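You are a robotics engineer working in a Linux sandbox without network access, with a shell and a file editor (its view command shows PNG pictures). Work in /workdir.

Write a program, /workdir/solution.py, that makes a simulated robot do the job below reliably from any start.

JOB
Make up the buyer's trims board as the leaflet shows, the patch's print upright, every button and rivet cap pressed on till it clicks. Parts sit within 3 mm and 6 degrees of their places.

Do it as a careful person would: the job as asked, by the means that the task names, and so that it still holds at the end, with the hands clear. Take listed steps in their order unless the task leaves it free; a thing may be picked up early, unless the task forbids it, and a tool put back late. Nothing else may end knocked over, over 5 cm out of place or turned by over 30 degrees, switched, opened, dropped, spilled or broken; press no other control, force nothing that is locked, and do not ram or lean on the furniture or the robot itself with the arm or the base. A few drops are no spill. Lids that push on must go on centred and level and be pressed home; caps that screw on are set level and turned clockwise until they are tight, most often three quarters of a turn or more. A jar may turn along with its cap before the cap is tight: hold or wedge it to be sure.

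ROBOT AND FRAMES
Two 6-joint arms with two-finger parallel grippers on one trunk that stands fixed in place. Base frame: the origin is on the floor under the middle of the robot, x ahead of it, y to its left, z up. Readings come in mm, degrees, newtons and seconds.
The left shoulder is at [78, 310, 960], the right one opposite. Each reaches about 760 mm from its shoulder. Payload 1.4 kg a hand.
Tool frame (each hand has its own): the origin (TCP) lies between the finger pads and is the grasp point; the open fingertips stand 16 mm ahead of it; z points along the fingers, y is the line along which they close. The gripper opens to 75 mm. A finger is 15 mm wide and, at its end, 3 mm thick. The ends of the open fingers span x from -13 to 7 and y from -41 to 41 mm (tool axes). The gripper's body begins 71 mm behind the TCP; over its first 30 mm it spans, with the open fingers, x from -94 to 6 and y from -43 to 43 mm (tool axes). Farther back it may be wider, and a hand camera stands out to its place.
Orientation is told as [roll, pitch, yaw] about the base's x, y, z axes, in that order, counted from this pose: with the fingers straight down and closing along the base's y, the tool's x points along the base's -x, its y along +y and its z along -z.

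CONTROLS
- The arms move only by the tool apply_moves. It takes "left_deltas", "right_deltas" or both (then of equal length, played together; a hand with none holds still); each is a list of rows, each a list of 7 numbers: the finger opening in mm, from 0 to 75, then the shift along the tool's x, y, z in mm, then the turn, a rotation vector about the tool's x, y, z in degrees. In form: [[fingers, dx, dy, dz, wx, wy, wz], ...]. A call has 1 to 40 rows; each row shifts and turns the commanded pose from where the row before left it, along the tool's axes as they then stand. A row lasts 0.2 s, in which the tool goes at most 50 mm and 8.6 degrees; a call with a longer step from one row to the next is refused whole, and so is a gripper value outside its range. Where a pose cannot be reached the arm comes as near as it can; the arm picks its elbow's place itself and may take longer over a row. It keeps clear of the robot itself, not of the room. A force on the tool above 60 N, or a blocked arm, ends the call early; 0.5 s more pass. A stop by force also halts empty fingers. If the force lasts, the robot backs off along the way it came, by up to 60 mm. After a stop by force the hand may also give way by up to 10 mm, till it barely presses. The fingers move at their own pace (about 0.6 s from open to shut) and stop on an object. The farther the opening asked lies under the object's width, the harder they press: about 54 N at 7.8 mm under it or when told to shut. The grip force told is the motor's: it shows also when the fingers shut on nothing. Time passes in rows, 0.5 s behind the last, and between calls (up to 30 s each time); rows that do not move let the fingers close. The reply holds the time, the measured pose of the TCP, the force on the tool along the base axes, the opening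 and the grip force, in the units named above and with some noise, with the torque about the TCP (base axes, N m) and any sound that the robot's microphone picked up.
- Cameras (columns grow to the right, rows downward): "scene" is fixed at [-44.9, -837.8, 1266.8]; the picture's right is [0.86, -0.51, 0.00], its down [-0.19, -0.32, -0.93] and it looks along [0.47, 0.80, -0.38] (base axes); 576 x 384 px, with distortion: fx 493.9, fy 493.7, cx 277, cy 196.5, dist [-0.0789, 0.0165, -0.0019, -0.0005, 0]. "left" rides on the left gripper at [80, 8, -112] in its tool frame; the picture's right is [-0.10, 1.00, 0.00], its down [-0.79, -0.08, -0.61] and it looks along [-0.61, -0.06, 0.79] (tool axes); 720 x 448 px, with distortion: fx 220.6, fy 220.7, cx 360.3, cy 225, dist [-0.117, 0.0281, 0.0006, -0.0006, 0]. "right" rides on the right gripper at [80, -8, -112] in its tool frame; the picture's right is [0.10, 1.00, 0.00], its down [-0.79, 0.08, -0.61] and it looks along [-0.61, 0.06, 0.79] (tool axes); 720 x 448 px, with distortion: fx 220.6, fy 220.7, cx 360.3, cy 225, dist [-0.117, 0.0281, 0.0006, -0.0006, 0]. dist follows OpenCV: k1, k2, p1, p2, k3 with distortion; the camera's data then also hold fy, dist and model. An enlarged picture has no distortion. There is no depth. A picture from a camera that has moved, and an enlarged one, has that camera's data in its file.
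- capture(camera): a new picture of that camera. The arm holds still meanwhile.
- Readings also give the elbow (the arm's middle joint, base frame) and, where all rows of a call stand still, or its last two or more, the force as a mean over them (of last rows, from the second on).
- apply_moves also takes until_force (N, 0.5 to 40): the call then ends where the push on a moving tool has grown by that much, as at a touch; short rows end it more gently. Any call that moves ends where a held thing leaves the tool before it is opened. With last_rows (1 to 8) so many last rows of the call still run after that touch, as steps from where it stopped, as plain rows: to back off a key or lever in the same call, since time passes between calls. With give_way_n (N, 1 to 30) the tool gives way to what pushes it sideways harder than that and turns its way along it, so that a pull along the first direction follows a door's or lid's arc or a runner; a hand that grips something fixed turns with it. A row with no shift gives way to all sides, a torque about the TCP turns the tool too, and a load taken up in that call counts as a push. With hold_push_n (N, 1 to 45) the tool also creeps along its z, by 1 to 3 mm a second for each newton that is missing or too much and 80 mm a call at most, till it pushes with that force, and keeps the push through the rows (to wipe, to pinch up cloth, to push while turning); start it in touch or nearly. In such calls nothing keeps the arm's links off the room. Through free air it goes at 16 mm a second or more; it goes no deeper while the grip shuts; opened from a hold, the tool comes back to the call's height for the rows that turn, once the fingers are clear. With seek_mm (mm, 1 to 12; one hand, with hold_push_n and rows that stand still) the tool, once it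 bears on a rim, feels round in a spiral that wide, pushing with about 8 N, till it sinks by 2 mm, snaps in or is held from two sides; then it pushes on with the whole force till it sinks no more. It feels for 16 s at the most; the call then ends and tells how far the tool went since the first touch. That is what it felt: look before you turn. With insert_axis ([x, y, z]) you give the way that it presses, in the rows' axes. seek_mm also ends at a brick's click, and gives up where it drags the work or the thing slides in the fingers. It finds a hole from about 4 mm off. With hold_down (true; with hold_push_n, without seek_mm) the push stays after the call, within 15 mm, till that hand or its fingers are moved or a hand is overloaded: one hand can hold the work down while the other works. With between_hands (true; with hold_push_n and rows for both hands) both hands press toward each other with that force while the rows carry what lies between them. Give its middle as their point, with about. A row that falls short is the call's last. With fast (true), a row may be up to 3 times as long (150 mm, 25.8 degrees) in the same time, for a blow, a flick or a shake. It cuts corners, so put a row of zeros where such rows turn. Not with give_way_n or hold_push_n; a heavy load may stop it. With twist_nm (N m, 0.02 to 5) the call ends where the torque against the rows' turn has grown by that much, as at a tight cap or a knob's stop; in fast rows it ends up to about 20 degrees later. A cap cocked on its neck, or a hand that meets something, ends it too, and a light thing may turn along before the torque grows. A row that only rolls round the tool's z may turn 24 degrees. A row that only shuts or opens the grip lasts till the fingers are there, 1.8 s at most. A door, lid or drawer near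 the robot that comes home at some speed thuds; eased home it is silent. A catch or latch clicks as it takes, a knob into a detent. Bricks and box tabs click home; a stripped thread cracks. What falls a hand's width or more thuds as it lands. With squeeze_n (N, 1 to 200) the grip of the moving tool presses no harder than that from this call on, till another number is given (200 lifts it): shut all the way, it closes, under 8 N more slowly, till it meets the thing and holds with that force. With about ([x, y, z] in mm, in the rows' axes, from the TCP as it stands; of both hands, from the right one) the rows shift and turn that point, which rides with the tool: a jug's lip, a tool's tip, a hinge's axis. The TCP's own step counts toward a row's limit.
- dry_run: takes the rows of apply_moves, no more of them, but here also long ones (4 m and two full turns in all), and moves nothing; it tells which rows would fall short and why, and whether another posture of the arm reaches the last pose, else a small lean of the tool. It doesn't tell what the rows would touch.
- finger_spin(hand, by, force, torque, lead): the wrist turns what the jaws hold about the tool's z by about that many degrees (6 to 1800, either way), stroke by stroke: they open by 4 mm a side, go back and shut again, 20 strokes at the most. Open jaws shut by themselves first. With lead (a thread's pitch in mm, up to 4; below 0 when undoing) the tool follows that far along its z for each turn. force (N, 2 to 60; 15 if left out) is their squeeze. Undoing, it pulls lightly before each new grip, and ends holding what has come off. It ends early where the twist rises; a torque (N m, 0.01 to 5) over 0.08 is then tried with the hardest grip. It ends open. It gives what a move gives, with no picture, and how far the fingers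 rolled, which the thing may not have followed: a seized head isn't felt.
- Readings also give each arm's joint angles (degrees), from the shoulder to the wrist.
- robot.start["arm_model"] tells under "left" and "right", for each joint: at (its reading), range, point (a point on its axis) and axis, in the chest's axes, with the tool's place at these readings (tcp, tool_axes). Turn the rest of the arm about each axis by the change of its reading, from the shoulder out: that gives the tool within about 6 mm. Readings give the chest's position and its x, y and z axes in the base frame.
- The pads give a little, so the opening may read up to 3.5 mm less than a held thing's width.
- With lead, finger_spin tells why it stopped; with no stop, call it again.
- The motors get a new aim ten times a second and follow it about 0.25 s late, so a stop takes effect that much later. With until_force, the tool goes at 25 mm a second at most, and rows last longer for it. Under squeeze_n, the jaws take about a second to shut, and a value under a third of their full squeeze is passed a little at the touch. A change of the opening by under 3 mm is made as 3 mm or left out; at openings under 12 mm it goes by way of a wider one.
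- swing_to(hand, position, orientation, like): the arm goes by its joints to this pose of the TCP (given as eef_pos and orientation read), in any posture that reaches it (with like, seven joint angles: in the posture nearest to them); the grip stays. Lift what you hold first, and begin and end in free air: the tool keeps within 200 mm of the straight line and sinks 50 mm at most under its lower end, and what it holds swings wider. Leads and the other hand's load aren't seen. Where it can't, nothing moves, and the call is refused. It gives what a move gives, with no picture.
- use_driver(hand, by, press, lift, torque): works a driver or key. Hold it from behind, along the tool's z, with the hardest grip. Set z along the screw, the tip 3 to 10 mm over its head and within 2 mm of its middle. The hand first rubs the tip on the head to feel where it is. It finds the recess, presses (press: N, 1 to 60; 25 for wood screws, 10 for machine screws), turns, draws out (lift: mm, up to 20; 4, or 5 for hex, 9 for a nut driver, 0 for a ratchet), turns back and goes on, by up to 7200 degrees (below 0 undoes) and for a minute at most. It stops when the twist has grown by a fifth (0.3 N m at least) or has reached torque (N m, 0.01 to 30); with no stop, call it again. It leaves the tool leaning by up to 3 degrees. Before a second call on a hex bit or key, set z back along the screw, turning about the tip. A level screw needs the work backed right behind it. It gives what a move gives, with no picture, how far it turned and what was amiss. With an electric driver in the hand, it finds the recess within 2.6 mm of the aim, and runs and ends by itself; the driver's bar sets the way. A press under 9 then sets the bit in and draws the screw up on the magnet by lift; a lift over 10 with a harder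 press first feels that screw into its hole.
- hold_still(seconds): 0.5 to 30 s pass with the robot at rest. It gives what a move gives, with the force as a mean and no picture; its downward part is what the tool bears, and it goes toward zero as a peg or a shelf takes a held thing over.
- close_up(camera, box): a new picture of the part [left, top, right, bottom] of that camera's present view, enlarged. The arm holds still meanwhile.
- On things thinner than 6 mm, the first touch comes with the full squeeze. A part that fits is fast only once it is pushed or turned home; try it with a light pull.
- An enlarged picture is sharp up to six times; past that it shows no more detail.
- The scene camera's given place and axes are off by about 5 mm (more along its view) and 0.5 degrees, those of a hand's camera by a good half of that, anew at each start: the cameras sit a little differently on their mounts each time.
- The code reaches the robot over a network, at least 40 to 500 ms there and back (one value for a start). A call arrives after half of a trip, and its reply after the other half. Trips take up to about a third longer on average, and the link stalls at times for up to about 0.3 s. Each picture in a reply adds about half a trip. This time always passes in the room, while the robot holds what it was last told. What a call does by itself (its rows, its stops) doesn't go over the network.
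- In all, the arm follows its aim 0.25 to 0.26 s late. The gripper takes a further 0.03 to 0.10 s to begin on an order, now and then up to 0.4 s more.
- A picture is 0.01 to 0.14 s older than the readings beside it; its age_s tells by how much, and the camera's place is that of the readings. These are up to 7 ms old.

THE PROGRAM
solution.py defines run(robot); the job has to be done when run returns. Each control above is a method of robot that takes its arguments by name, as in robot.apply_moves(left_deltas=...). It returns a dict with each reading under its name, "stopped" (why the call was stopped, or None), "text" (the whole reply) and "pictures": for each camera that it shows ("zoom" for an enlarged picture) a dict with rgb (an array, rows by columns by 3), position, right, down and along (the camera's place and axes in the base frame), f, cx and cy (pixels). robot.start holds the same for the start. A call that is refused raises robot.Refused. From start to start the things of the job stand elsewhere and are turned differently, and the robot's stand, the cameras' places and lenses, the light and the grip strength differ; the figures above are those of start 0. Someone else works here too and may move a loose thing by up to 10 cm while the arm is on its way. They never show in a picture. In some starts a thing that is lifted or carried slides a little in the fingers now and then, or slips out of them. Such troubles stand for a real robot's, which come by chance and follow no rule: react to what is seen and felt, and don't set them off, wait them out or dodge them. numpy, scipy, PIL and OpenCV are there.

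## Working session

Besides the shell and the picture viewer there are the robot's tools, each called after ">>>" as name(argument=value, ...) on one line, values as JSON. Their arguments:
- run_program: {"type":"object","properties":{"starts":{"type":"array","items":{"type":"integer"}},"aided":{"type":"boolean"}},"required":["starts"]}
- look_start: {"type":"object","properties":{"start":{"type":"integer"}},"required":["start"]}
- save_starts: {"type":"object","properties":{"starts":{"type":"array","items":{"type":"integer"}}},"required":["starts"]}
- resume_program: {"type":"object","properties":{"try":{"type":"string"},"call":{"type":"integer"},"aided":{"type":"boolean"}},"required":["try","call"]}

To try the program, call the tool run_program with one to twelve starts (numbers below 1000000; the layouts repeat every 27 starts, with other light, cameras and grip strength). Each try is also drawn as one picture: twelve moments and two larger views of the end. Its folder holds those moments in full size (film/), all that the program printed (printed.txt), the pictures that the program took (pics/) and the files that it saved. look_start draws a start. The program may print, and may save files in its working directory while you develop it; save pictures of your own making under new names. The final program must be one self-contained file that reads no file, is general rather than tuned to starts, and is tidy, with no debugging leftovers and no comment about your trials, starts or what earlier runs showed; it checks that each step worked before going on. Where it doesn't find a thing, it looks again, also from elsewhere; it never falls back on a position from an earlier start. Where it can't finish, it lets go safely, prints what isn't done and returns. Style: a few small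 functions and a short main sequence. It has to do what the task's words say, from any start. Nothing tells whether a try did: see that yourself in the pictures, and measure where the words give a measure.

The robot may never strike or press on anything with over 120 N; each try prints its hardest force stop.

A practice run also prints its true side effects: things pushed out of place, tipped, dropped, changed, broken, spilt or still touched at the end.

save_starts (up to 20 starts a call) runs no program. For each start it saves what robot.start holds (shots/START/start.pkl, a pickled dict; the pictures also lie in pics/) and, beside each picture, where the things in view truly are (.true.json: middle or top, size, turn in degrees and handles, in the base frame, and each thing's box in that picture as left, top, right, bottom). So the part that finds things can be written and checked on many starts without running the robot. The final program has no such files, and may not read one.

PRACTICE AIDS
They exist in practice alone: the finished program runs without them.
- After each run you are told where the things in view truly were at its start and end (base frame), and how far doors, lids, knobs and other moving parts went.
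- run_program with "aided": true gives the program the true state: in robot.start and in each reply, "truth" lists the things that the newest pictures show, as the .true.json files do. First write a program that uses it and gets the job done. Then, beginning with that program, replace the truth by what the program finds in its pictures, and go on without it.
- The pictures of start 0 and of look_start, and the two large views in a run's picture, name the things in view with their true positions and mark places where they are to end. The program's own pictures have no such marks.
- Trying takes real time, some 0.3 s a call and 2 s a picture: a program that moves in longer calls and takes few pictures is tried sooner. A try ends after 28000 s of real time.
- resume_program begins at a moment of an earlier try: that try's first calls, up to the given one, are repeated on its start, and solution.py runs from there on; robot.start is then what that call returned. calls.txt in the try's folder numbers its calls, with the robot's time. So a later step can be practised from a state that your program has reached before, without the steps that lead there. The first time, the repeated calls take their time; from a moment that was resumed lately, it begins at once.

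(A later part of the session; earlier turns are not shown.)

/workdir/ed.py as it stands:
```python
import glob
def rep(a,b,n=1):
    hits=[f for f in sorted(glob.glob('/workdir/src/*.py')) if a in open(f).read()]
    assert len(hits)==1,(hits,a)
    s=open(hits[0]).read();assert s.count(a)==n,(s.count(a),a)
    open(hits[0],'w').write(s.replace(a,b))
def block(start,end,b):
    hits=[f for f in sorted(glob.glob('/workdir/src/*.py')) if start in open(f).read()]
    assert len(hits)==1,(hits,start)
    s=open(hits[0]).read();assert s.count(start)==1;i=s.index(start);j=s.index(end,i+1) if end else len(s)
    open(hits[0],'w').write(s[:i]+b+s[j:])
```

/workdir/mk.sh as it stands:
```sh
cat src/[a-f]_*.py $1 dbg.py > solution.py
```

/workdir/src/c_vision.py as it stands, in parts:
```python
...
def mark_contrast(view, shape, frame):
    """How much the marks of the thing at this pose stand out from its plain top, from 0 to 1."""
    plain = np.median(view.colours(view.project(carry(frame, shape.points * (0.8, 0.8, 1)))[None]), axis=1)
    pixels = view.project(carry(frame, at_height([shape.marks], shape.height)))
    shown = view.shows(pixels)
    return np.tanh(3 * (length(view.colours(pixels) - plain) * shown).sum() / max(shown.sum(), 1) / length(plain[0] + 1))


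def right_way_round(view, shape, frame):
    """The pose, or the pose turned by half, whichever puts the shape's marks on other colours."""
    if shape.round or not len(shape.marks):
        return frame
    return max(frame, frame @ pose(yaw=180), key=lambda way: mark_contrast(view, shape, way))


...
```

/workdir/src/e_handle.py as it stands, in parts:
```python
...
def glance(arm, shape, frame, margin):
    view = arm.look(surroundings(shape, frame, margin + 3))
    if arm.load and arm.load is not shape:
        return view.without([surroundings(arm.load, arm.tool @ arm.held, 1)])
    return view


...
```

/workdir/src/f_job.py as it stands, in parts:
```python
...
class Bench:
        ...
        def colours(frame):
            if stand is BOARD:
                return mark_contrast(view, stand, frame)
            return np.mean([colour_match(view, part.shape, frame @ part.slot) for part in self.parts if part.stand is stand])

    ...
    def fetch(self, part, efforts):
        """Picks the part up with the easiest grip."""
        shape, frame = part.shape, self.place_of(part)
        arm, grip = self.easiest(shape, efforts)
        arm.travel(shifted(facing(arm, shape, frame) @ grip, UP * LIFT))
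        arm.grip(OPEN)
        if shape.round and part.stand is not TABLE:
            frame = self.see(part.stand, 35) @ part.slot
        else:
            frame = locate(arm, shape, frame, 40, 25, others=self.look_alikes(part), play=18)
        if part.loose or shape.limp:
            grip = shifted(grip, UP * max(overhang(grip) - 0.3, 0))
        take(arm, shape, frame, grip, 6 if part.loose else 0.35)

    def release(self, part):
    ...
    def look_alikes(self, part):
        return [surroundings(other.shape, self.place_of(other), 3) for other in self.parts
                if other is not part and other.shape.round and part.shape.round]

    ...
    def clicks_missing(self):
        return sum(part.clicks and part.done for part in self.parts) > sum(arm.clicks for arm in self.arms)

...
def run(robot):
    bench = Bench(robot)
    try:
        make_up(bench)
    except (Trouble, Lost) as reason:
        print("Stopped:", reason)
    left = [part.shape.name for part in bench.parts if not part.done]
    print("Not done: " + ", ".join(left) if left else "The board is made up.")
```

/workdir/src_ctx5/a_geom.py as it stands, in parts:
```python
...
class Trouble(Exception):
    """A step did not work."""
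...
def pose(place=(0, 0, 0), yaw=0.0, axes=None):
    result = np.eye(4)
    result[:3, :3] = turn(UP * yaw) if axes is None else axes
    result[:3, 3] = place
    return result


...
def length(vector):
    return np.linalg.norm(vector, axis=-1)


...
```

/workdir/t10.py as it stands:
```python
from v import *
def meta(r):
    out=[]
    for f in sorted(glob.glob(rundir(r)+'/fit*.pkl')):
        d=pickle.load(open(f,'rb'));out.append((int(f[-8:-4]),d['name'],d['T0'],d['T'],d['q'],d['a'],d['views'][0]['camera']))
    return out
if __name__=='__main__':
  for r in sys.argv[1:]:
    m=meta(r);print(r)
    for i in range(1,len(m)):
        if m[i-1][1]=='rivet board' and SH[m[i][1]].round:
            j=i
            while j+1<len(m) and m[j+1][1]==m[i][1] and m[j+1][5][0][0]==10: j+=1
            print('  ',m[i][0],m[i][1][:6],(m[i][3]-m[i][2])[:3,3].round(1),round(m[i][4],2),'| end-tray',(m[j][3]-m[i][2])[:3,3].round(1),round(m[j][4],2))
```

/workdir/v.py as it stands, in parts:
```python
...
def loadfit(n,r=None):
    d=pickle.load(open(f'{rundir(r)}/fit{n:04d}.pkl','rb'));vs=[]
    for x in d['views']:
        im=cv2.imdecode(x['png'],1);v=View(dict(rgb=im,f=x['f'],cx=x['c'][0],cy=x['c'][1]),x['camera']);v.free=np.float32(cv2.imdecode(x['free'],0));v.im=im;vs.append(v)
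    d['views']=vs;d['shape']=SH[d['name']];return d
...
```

>>> run_program(starts=[3,57,58,59,60,61,62,63,64,65,66,67])

```text
start 3: the program ran to its end; ended at 38 s after 54 calls; force stops 0; side effects: none; picture: runs/039_start3/film.png
truly, at the start (base frame, mm): trims board middle [590.0, -61.0, 750.0], turned -93.0 degrees; button fly sample middle [549.0, 328.0, 750.0], turned -85.0 degrees; zip sample middle [555.0, 263.0, 752.0], turned -85.0 degrees; waistband patch middle [613.0, 184.0, 750.0], turned -85.0 degrees; pocket sample middle [521.0, 176.0, 750.0], turned -85.0 degrees; sample spool middle [549.0, -286.0, 758.0], turned -93.0 degrees; sample spool middle [540.0, -436.0, 758.0], turned -93.0 degrees; fly button middle [433.0, -380.0, 753.0], turned -93.0 degrees; fly button middle [439.0, -280.0, 753.0], turned -93.0 degrees; fly button middle [430.0, -430.0, 753.0], turned -93.0 degrees; fly button middle [436.0, -330.0, 753.0], turned -93.0 degrees; rivet cap middle [494.0, -283.0, 752.0], turned -93.0 degrees; rivet cap middle [491.0, -333.0, 752.0], turned -93.0 degrees; rivet cap middle [488.0, -383.0, 752.0], turned -93.0 degrees; rivet cap middle [485.0, -433.0, 752.0], turned -93.0 degrees; rivet cap middle [546.0, -336.0, 752.0], turned -93.0 degrees
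truly, at the end (base frame, mm): trims board middle [590.0, -61.0, 750.0], turned -93.0 degrees; button fly sample middle [549.0, 328.0, 750.0], turned -85.0 degrees; zip sample middle [555.0, 263.0, 752.0], turned -85.0 degrees; waistband patch middle [613.0, 184.0, 750.0], turned -85.0 degrees; pocket sample middle [521.0, 176.0, 750.0], turned -85.0 degrees; sample spool middle [549.0, -286.0, 758.0], turned -93.0 degrees; sample spool middle [540.0, -436.0, 758.0], turned -93.0 degrees; fly button middle [433.0, -380.0, 753.0], turned -93.0 degrees; fly button middle [439.0, -280.0, 753.0], turned -93.0 degrees; fly button middle [430.0, -430.0, 753.0], turned -93.0 degrees; fly button middle [436.0, -330.0, 753.0], turned -93.0 degrees; rivet cap middle [494.0, -283.0, 752.0], turned -93.0 degrees; rivet cap middle [491.0, -333.0, 752.0], turned -93.0 degrees; rivet cap middle [488.0, -383.0, 752.0], turned -93.0 degrees; rivet cap middle [485.0, -433.0, 752.0], turned -93.0 degrees; rivet cap middle [546.0, -336.0, 752.0], turned -93.0 degrees
[([591.0, -62.0, 745.0], -93), ([560.0, 243.0, 728.0], -86), ([495.0, -352.0, 725.0], -93)]

start 57: the program ran to its end; ended at 47 s after 54 calls; force stops 0; side effects: none; picture: runs/039_start57/film.png
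truly, at the start (base frame, mm): trims board middle [590.0, -61.0, 750.0], turned -93.0 degrees; button fly sample middle [549.0, 328.0, 750.0], turned -85.0 degrees; zip sample middle [555.0, 263.0, 752.0], turned -85.0 degrees; waistband patch middle [613.0, 184.0, 750.0], turned -85.0 degrees; pocket sample middle [521.0, 176.0, 750.0], turned -85.0 degrees; sample spool middle [549.0, -286.0, 758.0], turned -93.0 degrees; sample spool middle [540.0, -436.0, 758.0], turned -93.0 degrees; fly button middle [433.0, -380.0, 753.0], turned -93.0 degrees; fly button middle [439.0, -280.0, 753.0], turned -93.0 degrees; fly button middle [430.0, -430.0, 753.0], turned -93.0 degrees; fly button middle [436.0, -330.0, 753.0], turned -93.0 degrees; rivet cap middle [494.0, -283.0, 752.0], turned -93.0 degrees; rivet cap middle [491.0, -333.0, 752.0], turned -93.0 degrees; rivet cap middle [488.0, -383.0, 752.0], turned -93.0 degrees; rivet cap middle [485.0, -433.0, 752.0], turned -93.0 degrees; rivet cap middle [546.0, -336.0, 752.0], turned -93.0 degrees
truly, at the end (base frame, mm): trims board middle [590.0, -61.0, 750.0], turned -93.0 degrees; button fly sample middle [549.0, 328.0, 750.0], turned -85.0 degrees; zip sample middle [555.0, 263.0, 752.0], turned -85.0 degrees; waistband patch middle [613.0, 184.0, 750.0], turned -85.0 degrees; pocket sample middle [521.0, 176.0, 750.0], turned -85.0 degrees; sample spool middle [549.0, -286.0, 758.0], turned -93.0 degrees; sample spool middle [540.0, -436.0, 758.0], turned -93.0 degrees; fly button middle [433.0, -380.0, 753.0], turned -93.0 degrees; fly button middle [439.0, -280.0, 753.0], turned -93.0 degrees; fly button middle [430.0, -430.0, 753.0], turned -93.0 degrees; fly button middle [436.0, -330.0, 753.0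], turned -93.0 degrees; rivet cap middle [494.0, -283.0, 752.0], turned -93.0 degrees; rivet cap middle [491.0, -333.0, 752.0], turned -93.0 degrees; rivet cap middle [488.0, -383.0, 752.0], turned -93.0 degrees; rivet cap middle [485.0, -433.0, 752.0], turned -93.0 degrees; rivet cap middle [546.0, -336.0, 752.0], turned -93.0 degrees
[([591.0, -61.0, 745.0], -93), ([560.0, 244.0, 728.0], -86), ([496.0, -350.0, 725.0], -92)]

start 58: the program ran to its end; ended at 34 s after 54 calls; force stops 0; side effects: none; picture: runs/039_start58/film.png
truly, at the start (base frame, mm): trims board middle [438.0, 222.0, 762.0], turned -87.0 degrees; button fly sample middle [367.0, 599.0, 762.0], turned -110.0 degrees; zip sample middle [345.0, 538.0, 764.0], turned -110.0 degrees; waistband patch middle [365.0, 441.0, 762.0], turned -110.0 degrees; pocket sample middle [280.0, 473.0, 762.0], turned -110.0 degrees; sample spool middle [473.0, 22.0, 770.0], turned -72.0 degrees; sample spool middle [520.0, -120.0, 770.0], turned -72.0 degrees; fly button middle [400.0, -107.0, 766.0], turned -72.0 degrees; fly button middle [369.0, -12.0, 766.0], turned -72.0 degrees; fly button middle [415.0, -154.0, 766.0], turned -72.0 degrees; fly button middle [384.0, -59.0, 766.0], turned -72.0 degrees; rivet cap middle [421.0, 5.0, 765.0], turned -72.0 degrees; rivet cap middle [436.0, -42.0, 765.0], turned -72.0 degrees; rivet cap middle [452.0, -90.0, 765.0], turned -72.0 degrees; rivet cap middle [468.0, -137.0, 765.0], turned -72.0 degrees; rivet board middle [449.0, -64.0, 753.0], turned -72.0 degrees
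truly, at the end (base frame, mm): trims board middle [438.0, 222.0, 762.0], turned -87.0 degrees; button fly sample middle [367.0, 599.0, 762.0], turned -110.0 degrees; zip sample middle [345.0, 538.0, 764.0], turned -110.0 degrees; waistband patch middle [365.0, 441.0, 762.0], turned -110.0 degrees; pocket sample middle [280.0, 473.0, 762.0], turned -110.0 degrees; sample spool middle [473.0, 22.0, 770.0], turned -72.0 degrees; sample spool middle [520.0, -120.0, 770.0], turned -72.0 degrees; fly button middle [400.0, -107.0, 766.0], turned -72.0 degrees; fly button middle [369.0, -12.0, 766.0], turned -72.0 degrees; fly button middle [415.0, -154.0, 766.0], turned -72.0 degrees; fly button middle [384.0, -59.0, 766.0], turned -72.0 degrees; rivet cap middle [421.0, 5.0, 765.0], turned -72.0 degrees; rivet cap middle [436.0, -42.0, 765.0], turned -72.0 degrees; rivet cap middle [452.0, -90.0, 765.0], turned -72.0 degrees; rivet cap middle [468.0, -137.0, 765.0], turned -72.0 degrees; rivet cap middle [489.0, -25.0, 765.0], turned -72.0 degrees
[([432.0, 220.0, 758.0], -86), ([337.0, 524.0, 743.0], -109), ([450.0, -69.0, 741.0], -73)]

start 59: the program ran to its end; ended at 35 s after 54 calls; force stops 0; side effects: none; picture: runs/039_start59/film.png
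truly, at the start (base frame, mm): trims board middle [501.0, 56.0, 767.0], turned -78.0 degrees; button fly sample middle [394.0, 443.0, 767.0], turned -65.0 degrees; zip sample middle [422.0, 384.0, 769.0], turned -65.0 degrees; waistband patch middle [504.0, 330.0, 767.0], turned -65.0 degrees; pocket sample middle [421.0, 291.0, 767.0], turned -65.0 degrees; sample spool middle [598.0, -148.0, 775.0], turned -66.0 degrees; sample spool middle [659.0, -285.0, 775.0], turned -66.0 degrees; fly button middle [538.0, -284.0, 770.0], turned -66.0 degrees; fly button middle [498.0, -193.0, 770.0], turned -66.0 degrees; fly button middle [559.0, -330.0, 770.0], turned -66.0 degrees; fly button middle [518.0, -239.0, 770.0], turned -66.0 degrees; sample rest middle [430.0, 366.0, 756.0], turned -65.0 degrees; leaflet middle [726.0, 152.0, 880.0], turned -83.0 degrees
truly, at the end (base frame, mm): trims board middle [501.0, 56.0, 767.0], turned -78.0 degrees; button fly sample middle [394.0, 443.0, 767.0], turned -65.0 degrees; zip sample middle [422.0, 384.0, 769.0], turned -65.0 degrees; waistband patch middle [504.0, 330.0, 767.0], turned -65.0 degrees; pocket sample middle [421.0, 291.0, 767.0], turned -65.0 degrees; sample spool middle [598.0, -148.0, 775.0], turned -66.0 degrees; sample spool middle [659.0, -285.0, 775.0], turned -66.0 degrees; fly button middle [538.0, -284.0, 770.0], turned -66.0 degrees; fly button middle [498.0, -193.0, 770.0], turned -66.0 degrees; fly button middle [559.0, -330.0, 770.0], turned -66.0 degrees; fly button middle [518.0, -239.0, 770.0], turned -66.0 degrees; rivet cap middle [548.0, -171.0, 769.0], turned -66.0 degrees; rivet cap middle [568.0, -216.0, 769.0], turned -66.0 degrees; rivet cap middle [588.0, -262.0, 769.0], turned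 -66.0 degrees; rivet cap middle [609.0, -308.0, 769.0], turned -66.0 degrees; rivet cap middle [618.0, -194.0, 769.0], turned -66.0 degrees
[([496.0, 45.0, 762.0], -79), ([433.0, 366.0, 747.0], -65), ([586.0, -235.0, 744.0], -65)]

start 60: the program ran to its end; ended at 35 s after 54 calls; force stops 0; side effects: none; picture: runs/039_start60/film.png
truly, at the start (base frame, mm): trims board middle [520.0, 43.0, 760.0], turned 147.0 degrees; button fly sample middle [581.0, 398.0, 760.0], turned -113.0 degrees; zip sample middle [555.0, 338.0, 762.0], turned -113.0 degrees; waistband patch middle [571.0, 240.0, 760.0], turned -113.0 degrees; pocket sample middle [484.0, 277.0, 760.0], turned -113.0 degrees; sample spool middle [441.0, -151.0, 768.0], turned -87.0 degrees; sample spool middle [450.0, -300.0, 768.0], turned -87.0 degrees; fly button middle [337.0, -257.0, 764.0], turned -87.0 degrees; fly button middle [331.0, -157.0, 764.0], turned -87.0 degrees; fly button middle [340.0, -307.0, 764.0], turned -87.0 degrees; fly button middle [334.0, -207.0, 764.0], turned -87.0 degrees; rivet cap middle [386.0, -154.0, 763.0], turned -87.0 degrees; rivet cap middle [389.0, -204.0, 763.0], turned -87.0 degrees; rivet cap middle [392.0, -254.0, 763.0], turned -87.0 degrees; rivet cap middle [395.0, -304.0, 763.0], turned -87.0 degrees; rivet board middle [395.0, -229.0, 751.0], turned -87.0 degrees
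truly, at the end (base frame, mm): trims board middle [520.0, 43.0, 760.0], turned 147.0 degrees; button fly sample middle [581.0, 398.0, 760.0], turned -113.0 degrees; zip sample middle [555.0, 338.0, 762.0], turned -113.0 degrees; waistband patch middle [571.0, 240.0, 760.0], turned -113.0 degrees; pocket sample middle [484.0, 277.0, 760.0], turned -113.0 degrees; sample spool middle [441.0, -151.0, 768.0], turned -87.0 degrees; sample spool middle [450.0, -300.0, 768.0], turned -87.0 degrees; fly button middle [337.0, -257.0, 764.0], turned -87.0 degrees; fly button middle [331.0, -157.0, 764.0], turned -87.0 degrees; fly button middle [340.0, -307.0, 764.0], turned -87.0 degrees; fly button middle [334.0, -207.0, 764.0], turned -87.0 degrees; rivet cap middle [386.0, -154.0, 763.0], turned -87.0 degrees; rivet cap middle [389.0, -204.0, 763.0], turned -87.0 degrees; rivet cap middle [392.0, -254.0, 763.0], turned -87.0 degrees; rivet cap middle [395.0, -304.0, 763.0], turned -87.0 degrees; rivet cap middle [444.0, -201.0, 763.0], turned -87.0 degrees
[([512.0, 38.0, 758.0], 150), ([551.0, 337.0, 741.0], -110), ([398.0, -233.0, 737.0], -88)]

start 61: the program ran to its end; ended at 45 s after 54 calls; force stops 0; side effects: none; picture: runs/039_start61/film.png
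truly, at the start (base frame, mm): trims board middle [531.0, 94.0, 753.0], turned -95.0 degrees; button fly sample middle [561.0, 466.0, 753.0], turned -84.0 degrees; zip sample middle [568.0, 402.0, 755.0], turned -84.0 degrees; waistband patch middle [629.0, 324.0, 753.0], turned -84.0 degrees; pocket sample middle [535.0, 314.0, 753.0], turned -84.0 degrees; sample spool middle [586.0, -131.0, 761.0], turned -115.0 degrees; sample spool middle [523.0, -267.0, 761.0], turned -115.0 degrees; fly button middle [444.0, -175.0, 756.0], turned -115.0 degrees; fly button middle [486.0, -85.0, 756.0], turned -115.0 degrees; fly button middle [423.0, -221.0, 756.0], turned -115.0 degrees; fly button middle [465.0, -130.0, 756.0], turned -115.0 degrees; rivet board middle [509.0, -178.0, 744.0], turned -115.0 degrees; sample rest middle [570.0, 382.0, 742.0], turned -84.0 degrees
truly, at the end (base frame, mm): trims board middle [531.0, 94.0, 753.0], turned -95.0 degrees; button fly sample middle [561.0, 466.0, 753.0], turned -84.0 degrees; zip sample middle [568.0, 402.0, 755.0], turned -84.0 degrees; waistband patch middle [629.0, 324.0, 753.0], turned -84.0 degrees; pocket sample middle [535.0, 314.0, 753.0], turned -84.0 degrees; sample spool middle [586.0, -131.0, 761.0], turned -115.0 degrees; sample spool middle [523.0, -267.0, 761.0], turned -115.0 degrees; fly button middle [444.0, -175.0, 756.0], turned -115.0 degrees; fly button middle [486.0, -85.0, 756.0], turned -115.0 degrees; fly button middle [423.0, -221.0, 756.0], turned -115.0 degrees; fly button middle [465.0, -130.0, 756.0], turned -115.0 degrees; rivet cap middle [536.0, -108.0, 755.0], turned -115.0 degrees; rivet cap middle [515.0, -153.0, 755.0], turned -115.0 degrees; rivet cap middle [494.0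, -199.0, 755.0], turned -115.0 degrees; rivet cap middle [473.0, -244.0, 755.0], turned -115.0 degrees; rivet cap middle [565.0, -176.0, 755.0], turned -115.0 degrees
[([533.0, 101.0, 744.0], -96), ([572.0, 373.0, 729.0], -84), ([509.0, -174.0, 731.0], -114)]

start 62: the program ran to its end; ended at 33 s after 54 calls; force stops 0; side effects: none; picture: runs/039_start62/film.png
truly, at the start (base frame, mm): trims board middle [431.0, 125.0, 763.0], turned 167.0 degrees; button fly sample middle [561.0, 480.0, 763.0], turned -100.0 degrees; zip sample middle [550.0, 416.0, 765.0], turned -100.0 degrees; waistband patch middle [587.0, 325.0, 763.0], turned -100.0 degrees; pocket sample middle [494.0, 341.0, 763.0], turned -100.0 degrees; sample spool middle [560.0, -99.0, 771.0], turned -119.0 degrees; sample spool middle [488.0, -231.0, 771.0], turned -119.0 degrees; fly button middle [416.0, -134.0, 766.0], turned -119.0 degrees; fly button middle [463.0, -46.0, 766.0], turned -119.0 degrees; fly button middle [392.0, -178.0, 766.0], turned -119.0 degrees; fly button middle [439.0, -90.0, 766.0], turned -119.0 degrees; rivet cap middle [512.0, -73.0, 765.0], turned -119.0 degrees; rivet cap middle [488.0, -116.0, 765.0], turned -119.0 degrees; rivet cap middle [464.0, -160.0, 765.0], turned -119.0 degrees; rivet cap middle [440.0, -204.0, 765.0], turned -119.0 degrees; rivet cap middle [536.0, -143.0, 765.0], turned -119.0 degrees
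truly, at the end (base frame, mm): trims board middle [431.0, 125.0, 763.0], turned 167.0 degrees; button fly sample middle [561.0, 480.0, 763.0], turned -100.0 degrees; zip sample middle [550.0, 416.0, 765.0], turned -100.0 degrees; waistband patch middle [587.0, 325.0, 763.0], turned -100.0 degrees; pocket sample middle [494.0, 341.0, 763.0], turned -100.0 degrees; sample spool middle [560.0, -99.0, 771.0], turned -119.0 degrees; sample spool middle [488.0, -231.0, 771.0], turned -119.0 degrees; fly button middle [416.0, -134.0, 766.0], turned -119.0 degrees; fly button middle [463.0, -46.0, 766.0], turned -119.0 degrees; fly button middle [392.0, -178.0, 766.0], turned -119.0 degrees; fly button middle [439.0, -90.0, 766.0], turned -119.0 degrees; rivet cap middle [512.0, -73.0, 765.0], turned -119.0 degrees; rivet cap middle [488.0, -116.0, 765.0], turned -119.0 degrees; rivet cap middle [464.0, -160.0, 765.0], turned -119.0 degrees; rivet cap middle [440.0, -204.0, 765.0], turned -119.0 degrees; rivet cap middle [536.0, -143.0, 765.0], turned -119.0 degrees
[([433.0, 119.0, 758.0], 165), ([549.0, 390.0, 743.0], -101), ([482.0, -151.0, 743.0], -122)]

start 63: the program ran to its end; ended at 47 s after 54 calls; force stops 0; side effects: none; picture: runs/039_start63/film.png
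truly, at the start (base frame, mm): trims board middle [352.0, -28.0, 750.0], turned 79.0 degrees; button fly sample middle [540.0, 347.0, 750.0], turned -91.0 degrees; zip sample middle [539.0, 282.0, 752.0], turned -91.0 degrees; waistband patch middle [589.0, 197.0, 750.0], turned -91.0 degrees; pocket sample middle [496.0, 199.0, 750.0], turned -91.0 degrees; sample spool middle [444.0, -244.0, 758.0], turned -110.0 degrees; sample spool middle [394.0, -385.0, 758.0], turned -110.0 degrees; fly button middle [307.0, -301.0, 753.0], turned -110.0 degrees; fly button middle [341.0, -207.0, 753.0], turned -110.0 degrees; fly button middle [290.0, -348.0, 753.0], turned -110.0 degrees; fly button middle [324.0, -254.0, 753.0], turned -110.0 degrees; rivet cap middle [393.0, -226.0, 752.0], turned -110.0 degrees; rivet cap middle [376.0, -273.0, 752.0], turned -110.0 degrees; rivet cap middle [359.0, -320.0, 752.0], turned -110.0 degrees; rivet cap middle [342.0, -367.0, 752.0], turned -110.0 degrees; rivet cap middle [428.0, -291.0, 752.0], turned -110.0 degrees
truly, at the end (base frame, mm): trims board middle [352.0, -28.0, 750.0], turned 79.0 degrees; button fly sample middle [540.0, 347.0, 750.0], turned -91.0 degrees; zip sample middle [539.0, 282.0, 752.0], turned -91.0 degrees; waistband patch middle [589.0, 197.0, 750.0], turned -91.0 degrees; pocket sample middle [496.0, 199.0, 750.0], turned -91.0 degrees; sample spool middle [444.0, -244.0, 758.0], turned -110.0 degrees; sample spool middle [394.0, -385.0, 758.0], turned -110.0 degrees; fly button middle [307.0, -301.0, 753.0], turned -110.0 degrees; fly button middle [341.0, -207.0, 753.0], turned -110.0 degrees; fly button middle [290.0, -348.0, 753.0], turned -110.0 degrees; fly button middle [324.0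, -254.0, 753.0], turned -110.0 degrees; rivet cap middle [393.0, -226.0, 752.0], turned -110.0 degrees; rivet cap middle [376.0, -273.0, 752.0], turned -110.0 degrees; rivet cap middle [359.0, -320.0, 752.0], turned -110.0 degrees; rivet cap middle [342.0, -367.0, 752.0], turned -110.0 degrees; rivet cap middle [428.0, -291.0, 752.0], turned -110.0 degrees
[([356.0, -18.0, 743.0], 79), ([539.0, 264.0, 726.0], -91), ([373.0, -303.0, 726.0], -113)]

start 64: the program ran to its end; ended at 39 s after 54 calls; force stops 0; side effects: none; picture: runs/039_start64/film.png
truly, at the start (base frame, mm): trims board middle [544.0, -24.0, 763.0], turned -105.0 degrees; button fly sample middle [630.0, 327.0, 763.0], turned -108.0 degrees; zip sample middle [610.0, 265.0, 765.0], turned -108.0 degrees; waistband patch middle [633.0, 169.0, 763.0], turned -108.0 degrees; pocket sample middle [543.0, 199.0, 763.0], turned -108.0 degrees; sample spool middle [543.0, -277.0, 771.0], turned -116.0 degrees; sample spool middle [478.0, -413.0, 771.0], turned -116.0 degrees; fly button middle [401.0, -320.0, 766.0], turned -116.0 degrees; fly button middle [444.0, -230.0, 766.0], turned -116.0 degrees; fly button middle [379.0, -365.0, 766.0], turned -116.0 degrees; fly button middle [422.0, -275.0, 766.0], turned -116.0 degrees; rivet cap middle [450.0, -344.0, 765.0], turned -116.0 degrees; rivet cap middle [429.0, -389.0, 765.0], turned -116.0 degrees; rivet board middle [466.0, -323.0, 754.0], turned -116.0 degrees
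truly, at the end (base frame, mm): trims board middle [544.0, -24.0, 763.0], turned -105.0 degrees; button fly sample middle [630.0, 327.0, 763.0], turned -108.0 degrees; zip sample middle [610.0, 265.0, 765.0], turned -108.0 degrees; waistband patch middle [633.0, 169.0, 763.0], turned -108.0 degrees; pocket sample middle [543.0, 199.0, 763.0], turned -108.0 degrees; sample spool middle [543.0, -277.0, 771.0], turned -116.0 degrees; sample spool middle [478.0, -413.0, 771.0], turned -116.0 degrees; fly button middle [401.0, -320.0, 766.0], turned -116.0 degrees; fly button middle [444.0, -230.0, 766.0], turned -116.0 degrees; fly button middle [379.0, -365.0, 766.0], turned -116.0 degrees; fly button middle [422.0, -275.0, 766.0], turned -116.0 degrees; rivet cap middle [493.0, -254.0, 765.0], turned -116.0 degrees; rivet cap middle [472.0, -299.0, 765.0], turned -116.0 degrees; rivet cap middle [450.0, -344.0, 765.0], turned -116.0 degrees; rivet cap middle [429.0, -389.0, 765.0], turned -116.0 degrees; rivet cap middle [521.0, -322.0, 765.0], turned -116.0 degrees
[([539.0, -48.0, 758.0], -110), ([605.0, 219.0, 741.0], -113), ([466.0, -328.0, 743.0], -117)]

start 65: the program ran to its end; ended at 40 s after 54 calls; force stops 0; side effects: none; picture: runs/039_start65/film.png
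truly, at the start (base frame, mm): trims board middle [451.0, 104.0, 760.0], turned -176.0 degrees; button fly sample middle [531.0, 466.0, 760.0], turned -65.0 degrees; zip sample middle [558.0, 407.0, 762.0], turned -65.0 degrees; waistband patch middle [640.0, 352.0, 760.0], turned -65.0 degrees; pocket sample middle [558.0, 314.0, 760.0], turned -65.0 degrees; sample spool middle [480.0, -99.0, 768.0], turned -99.0 degrees; sample spool middle [456.0, -247.0, 768.0], turned -99.0 degrees; fly button middle [355.0, -180.0, 763.0], turned -99.0 degrees; fly button middle [371.0, -81.0, 763.0], turned -99.0 degrees; fly button middle [347.0, -229.0, 763.0], turned -99.0 degrees; fly button middle [363.0, -130.0, 763.0], turned -99.0 degrees; rivet cap middle [426.0, -90.0, 762.0], turned -99.0 degrees; rivet cap middle [418.0, -139.0, 762.0], turned -99.0 degrees; rivet cap middle [409.0, -189.0, 762.0], turned -99.0 degrees; rivet cap middle [401.0, -238.0, 762.0], turned -99.0 degrees; rivet cap middle [464.0, -197.0, 762.0], turned -99.0 degrees
truly, at the end (base frame, mm): trims board middle [451.0, 104.0, 760.0], turned -176.0 degrees; button fly sample middle [531.0, 466.0, 760.0], turned -65.0 degrees; zip sample middle [558.0, 407.0, 762.0], turned -65.0 degrees; waistband patch middle [640.0, 352.0, 760.0], turned -65.0 degrees; pocket sample middle [558.0, 314.0, 760.0], turned -65.0 degrees; sample spool middle [480.0, -99.0, 768.0], turned -99.0 degrees; sample spool middle [456.0, -247.0, 768.0], turned -99.0 degrees; fly button middle [355.0, -180.0, 763.0], turned -99.0 degrees; fly button middle [371.0, -81.0, 763.0], turned -99.0 degrees; fly button middle [347.0, -229.0, 763.0], turned -99.0 degrees; fly button middle [363.0, -130.0, 763.0],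 turned -99.0 degrees; rivet cap middle [426.0, -90.0, 762.0], turned -99.0 degrees; rivet cap middle [418.0, -139.0, 762.0], turned -99.0 degrees; rivet cap middle [409.0, -189.0, 762.0], turned -99.0 degrees; rivet cap middle [401.0, -238.0, 762.0], turned -99.0 degrees; rivet cap middle [472.0, -148.0, 762.0], turned -99.0 degrees
[([447.0, 88.0, 758.0], -177), ([568.0, 388.0, 739.0], -67), ([423.0, -186.0, 736.0], -105)]

start 66: the program ran to its end; ended at 42 s after 54 calls; force stops 0; side effects: none; picture: runs/039_start66/film.png
truly, at the start (base frame, mm): trims board middle [562.0, -124.0, 765.0], turned -97.0 degrees; button fly sample middle [668.0, 257.0, 765.0], turned -134.0 degrees; zip sample middle [622.0, 210.0, 767.0], turned -134.0 degrees; waistband patch middle [600.0, 114.0, 765.0], turned -134.0 degrees; pocket sample middle [536.0, 177.0, 765.0], turned -134.0 degrees; sample spool middle [540.0, -364.0, 773.0], turned -121.0 degrees; sample spool middle [463.0, -493.0, 773.0], turned -121.0 degrees; fly button middle [394.0, -394.0, 768.0], turned -121.0 degrees; fly button middle [445.0, -308.0, 768.0], turned -121.0 degrees; fly button middle [369.0, -437.0, 768.0], turned -121.0 degrees; fly button middle [420.0, -351.0, 768.0], turned -121.0 degrees; rivet cap middle [492.0, -336.0, 767.0], turned -121.0 degrees; rivet cap middle [467.0, -379.0, 767.0], turned -121.0 degrees; rivet cap middle [441.0, -422.0, 767.0], turned -121.0 degrees; rivet cap middle [416.0, -465.0, 767.0], turned -121.0 degrees; rivet cap middle [514.0, -407.0, 767.0], turned -121.0 degrees
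truly, at the end (base frame, mm): trims board middle [562.0, -124.0, 765.0], turned -97.0 degrees; button fly sample middle [668.0, 257.0, 765.0], turned -134.0 degrees; zip sample middle [622.0, 210.0, 767.0], turned -134.0 degrees; waistband patch middle [600.0, 114.0, 765.0], turned -134.0 degrees; pocket sample middle [536.0, 177.0, 765.0], turned -134.0 degrees; sample spool middle [540.0, -364.0, 773.0], turned -121.0 degrees; sample spool middle [463.0, -493.0, 773.0], turned -121.0 degrees; fly button middle [394.0, -394.0, 768.0], turned -121.0 degrees; fly button middle [445.0, -308.0, 768.0], turned -121.0 degrees; fly button middle [369.0, -437.0, 768.0], turned -121.0 degrees; fly button middle [420.0, -351.0, 768.0], turned -121.0 degrees; rivet cap middle [492.0, -336.0, 767.0], turned -121.0 degrees; rivet cap middle [467.0, -379.0, 767.0], turned -121.0 degrees; rivet cap middle [441.0, -422.0, 767.0], turned -121.0 degrees; rivet cap middle [416.0, -465.0, 767.0], turned -121.0 degrees; rivet cap middle [514.0, -407.0, 767.0], turned -121.0 degrees
[([566.0, -120.0, 759.0], -97), ([611.0, 202.0, 746.0], -134), ([457.0, -391.0, 745.0], -116)]

start 67: the program ran to its end; ended at 33 s after 54 calls; force stops 0; side effects: none; picture: runs/039_start67/film.png
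truly, at the start (base frame, mm): trims board middle [502.0, 105.0, 762.0], turned -87.0 degrees; button fly sample middle [542.0, 484.0, 762.0], turned -127.0 degrees; zip sample middle [503.0, 433.0, 764.0], turned -127.0 degrees; waistband patch middle [493.0, 335.0, 762.0], turned -127.0 degrees; pocket sample middle [422.0, 390.0, 762.0], turned -127.0 degrees; sample spool middle [576.0, -143.0, 770.0], turned -112.0 degrees; sample spool middle [520.0, -282.0, 770.0], turned -112.0 degrees; fly button middle [436.0, -195.0, 766.0], turned -112.0 degrees; fly button middle [474.0, -102.0, 766.0], turned -112.0 degrees; fly button middle [418.0, -241.0, 766.0], turned -112.0 degrees; fly button middle [455.0, -148.0, 766.0], turned -112.0 degrees; sample rest middle [491.0, 417.0, 752.0], turned -127.0 degrees; rivet board middle [501.0, -194.0, 753.0], turned -112.0 degrees
truly, at the end (base frame, mm): trims board middle [502.0, 105.0, 762.0], turned -87.0 degrees; button fly sample middle [542.0, 484.0, 762.0], turned -127.0 degrees; zip sample middle [503.0, 433.0, 764.0], turned -127.0 degrees; waistband patch middle [493.0, 335.0, 762.0], turned -127.0 degrees; pocket sample middle [422.0, 390.0, 762.0], turned -127.0 degrees; sample spool middle [576.0, -143.0, 770.0], turned -112.0 degrees; sample spool middle [520.0, -282.0, 770.0], turned -112.0 degrees; fly button middle [436.0, -195.0, 766.0], turned -112.0 degrees; fly button middle [474.0, -102.0, 766.0], turned -112.0 degrees; fly button middle [418.0, -241.0, 766.0], turned -112.0 degrees; fly button middle [455.0, -148.0, 766.0], turned -112.0 degrees; rivet cap middle [525.0, -122.0, 765.0], turned -112.0 degrees; rivet cap middle [506.0, -169.0, 765.0], turned -112.0 degrees; rivet cap middle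 [487.0, -215.0, 765.0], turned -112.0 degrees; rivet cap middle [469.0, -261.0, 765.0], turned -112.0 degrees; rivet cap middle [557.0, -189.0, 765.0], turned -112.0 degrees
[([503.0, 82.0, 757.0], -90), ([495.0, 409.0, 743.0], -130), ([504.0, -207.0, 738.0], -114)]
```

```bash
cd /workdir; for r in runs/039*; do echo $r; grep -E "orient |SWAP" $r/log.txt; done; python3 - <<'E'
from t10 import *
for r in sorted(glob.glob('runs/03[78]_*')):
    r=r[5:];m=meta(r);o=[]
    for nm in ('patch','zip'):
        for x in [x for x in m if x[1]==nm and x[4]>.7 and x[5][0][2] in (18,12)][:3]:
            d=loadfit(x[0],r);v=d['views'][0]
            o.append(f"{nm} d{length(x[6][:3,3]-x[3][:3,3]):.0f} {mark_contrast(v,d['shape'],d['T']):.2f}/{mark_contrast(v,d['shape'],d['T']@pose(yaw=180)):.2f}")
    print(r,' | '.join(o))
E
```

```text
runs/039_start3
[4/40] orient [0.57 0.25 0.38 0.74 0.95 0.85 0.3  0.52]
[9/45] orient [0.93 0.92 0.32 0.26 0.93 0.25 0.32 0.21]
[14/52] orient [0.65 0.41 0.89 0.42 0.65 0.42 0.89 0.9 ]
runs/039_start57
[4/40] orient [0.57 0.26 0.37 0.71 0.94 0.86 0.29 0.49]
[9/45] orient [0.99 0.93 0.64 0.24 0.99 0.22 0.64 0.15]
[14/52] orient [0.65 0.35 0.89 0.41 0.65 0.36 0.89 0.94]
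runs/039_start58
[4/40] orient [0.96 0.88 0.34 0.46 0.6  0.22 0.36 0.71]
[9/45] orient [0.84 0.26 0.65 0.18 0.84 0.83 0.65 0.27]
[14/52] orient [0.89 0.93 0.7  0.42 0.89 0.46 0.7  0.45]
runs/039_start59
[4/40] orient [0.94 0.84 0.35 0.43 0.6  0.21 0.4  0.41]
[9/45] orient [0.99 0.85 0.72 0.25 0.99 0.23 0.72 0.19]
[14/52] orient [0.72 0.42 0.87 0.39 0.72 0.39 0.87 0.73]
runs/039_start60
[4/40] orient [0.6  0.26 0.33 0.41 0.92 0.85 0.4  0.63]
[9/45] orient [0.8  0.26 0.79 0.21 0.8  0.86 0.79 0.28]
[14/52] orient [0.61 0.36 0.87 0.41 0.61 0.39 0.87 0.9 ]
runs/039_start61
[4/40] orient [0.62 0.21 0.38 0.72 0.95 0.87 0.37 0.57]
[9/45] orient [0.93 0.93 0.79 0.26 0.93 0.23 0.79 0.2 ]
[14/52] orient [0.88 0.47 0.64 0.44 0.88 0.92 0.64 0.42]
runs/039_start62
[4/40] orient [0.59 0.26 0.31 0.32 0.95 0.82 0.38 0.54]
[9/45] orient [0.94 0.23 0.65 0.23 0.94 0.93 0.65 0.32]
[14/52] orient [0.66 0.4  0.91 0.42 0.66 0.38 0.91 0.89]
runs/039_start63
[4/40] orient [0.94 0.85 0.35 0.65 0.61 0.21 0.33 0.32]
[9/45] orient [0.98 0.22 0.67 0.13 0.98 0.86 0.67 0.31]
[14/52] orient [0.91 0.45 0.63 0.44 0.91 0.91 0.63 0.45]
runs/039_start64
[4/40] orient [0.58 0.2  0.34 0.78 0.94 0.83 0.3  0.5 ]
[9/45] orient [0.8  0.21 0.71 0.13 0.8  0.9  0.71 0.27]
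[14/52] orient [0.9  0.47 0.66 0.43 0.9  0.94 0.66 0.44]
runs/039_start65
[4/40] orient [0.59 0.28 0.36 0.7  0.93 0.84 0.31 0.43]
[9/45] orient [0.98 0.9  0.73 0.28 0.98 0.24 0.73 0.16]
[14/52] orient [0.63 0.4  0.91 0.44 0.63 0.42 0.91 0.92]
runs/039_start66
[4/40] orient [0.72 0.32 0.35 0.54 0.94 0.88 0.38 0.8 ]
[9/45] orient [0.86 0.31 0.73 0.16 0.86 0.73 0.73 0.21]
[14/52] orient [0.86 0.46 0.64 0.4  0.86 0.95 0.64 0.41]
runs/039_start67
[4/40] orient [1.   0.91 0.37 0.44 0.64 0.21 0.41 0.7 ]
[9/45] orient [0.91 0.2  0.59 0.15 0.91 0.79 0.59 0.26]
[14/52] orient [0.71 0.41 0.91 0.46 0.71 0.43 0.91 0.94]
037_start1 
037_start11 
037_start13 
037_start14 
037_start16 
037_start20 
037_start21 
037_start22 
037_start24 
037_start25 
037_start26 
037_start5 
038_start0 patch d208 0.59/0.03 | zip d201 1.00/0.16
038_start10 patch d216 0.69/0.09 | patch d218 0.68/0.10 | zip d204 1.00/0.15
038_start13 patch d212 0.57/0.04 | patch d214 0.61/0.05 | zip d198 1.00/0.26
038_start14 patch d213 0.56/0.05 | zip d212 1.00/0.14 | zip d224 1.00/0.19
038_start16 patch d203 0.57/0.03 | zip d194 1.00/0.14
038_start20 patch d210 0.50/0.05 | zip d204 1.00/0.15 | zip d221 1.00/0.88 | zip d377 1.00/0.27
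038_start23 patch d219 0.53/0.11 | zip d210 1.00/0.15
038_start24 patch d207 0.58/0.04 | zip d209 1.00/0.20 | zip d211 0.99/0.45
038_start3 patch d189 0.54/0.05 | zip d196 1.00/0.14
038_start4 patch d206 0.72/0.06 | zip d202 1.00/0.16
038_start6 patch d183 0.77/0.07 | patch d220 0.65/0.05 | zip d211 1.00/0.18
038_start7 patch d201 0.60/0.04 | zip d199 1.00/0.18
```

```bash
cd /workdir && python3 - <<'E'
from ed import *
rep('''    return np.tanh(3 * (length(view.colours(pixels) - plain) * shown).sum() / max(shown.sum(), 1) / length(plain[0] + 1))''',
'''    if shown.mean() < 0.5:
        return 0.35
    return np.tanh(3 * length(view.colours(pixels) - plain)[shown].mean() / length(plain[0] + 1))''')
rep('''stand out from its plain top, from 0 to 1."""''','''stand out from its plain top, from 0 to 1; middling if hidden."""''')
rep('''others=self.look_alikes(part), play=18)
''','''others=self.look_alikes(part), play=18)
            if right_way_round(glance(arm, shape, frame, 5), shape, frame) is not frame:
                part.loose = True
                raise Trouble(f"the {shape.name} lies the other way round")
''')
rep('''    left = [part.shape.name for part in bench.parts if not part.done]
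''','''    left = [part.shape.name for part in bench.parts if not part.done] + ["a snap that popped"] * bench.clicks_missing()
''')
E
sh mk.sh; python3 -c "import solution"; rm -rf runs/039*/pics runs/035*/pics runs/037*/pics
```

```text
(no output)
```

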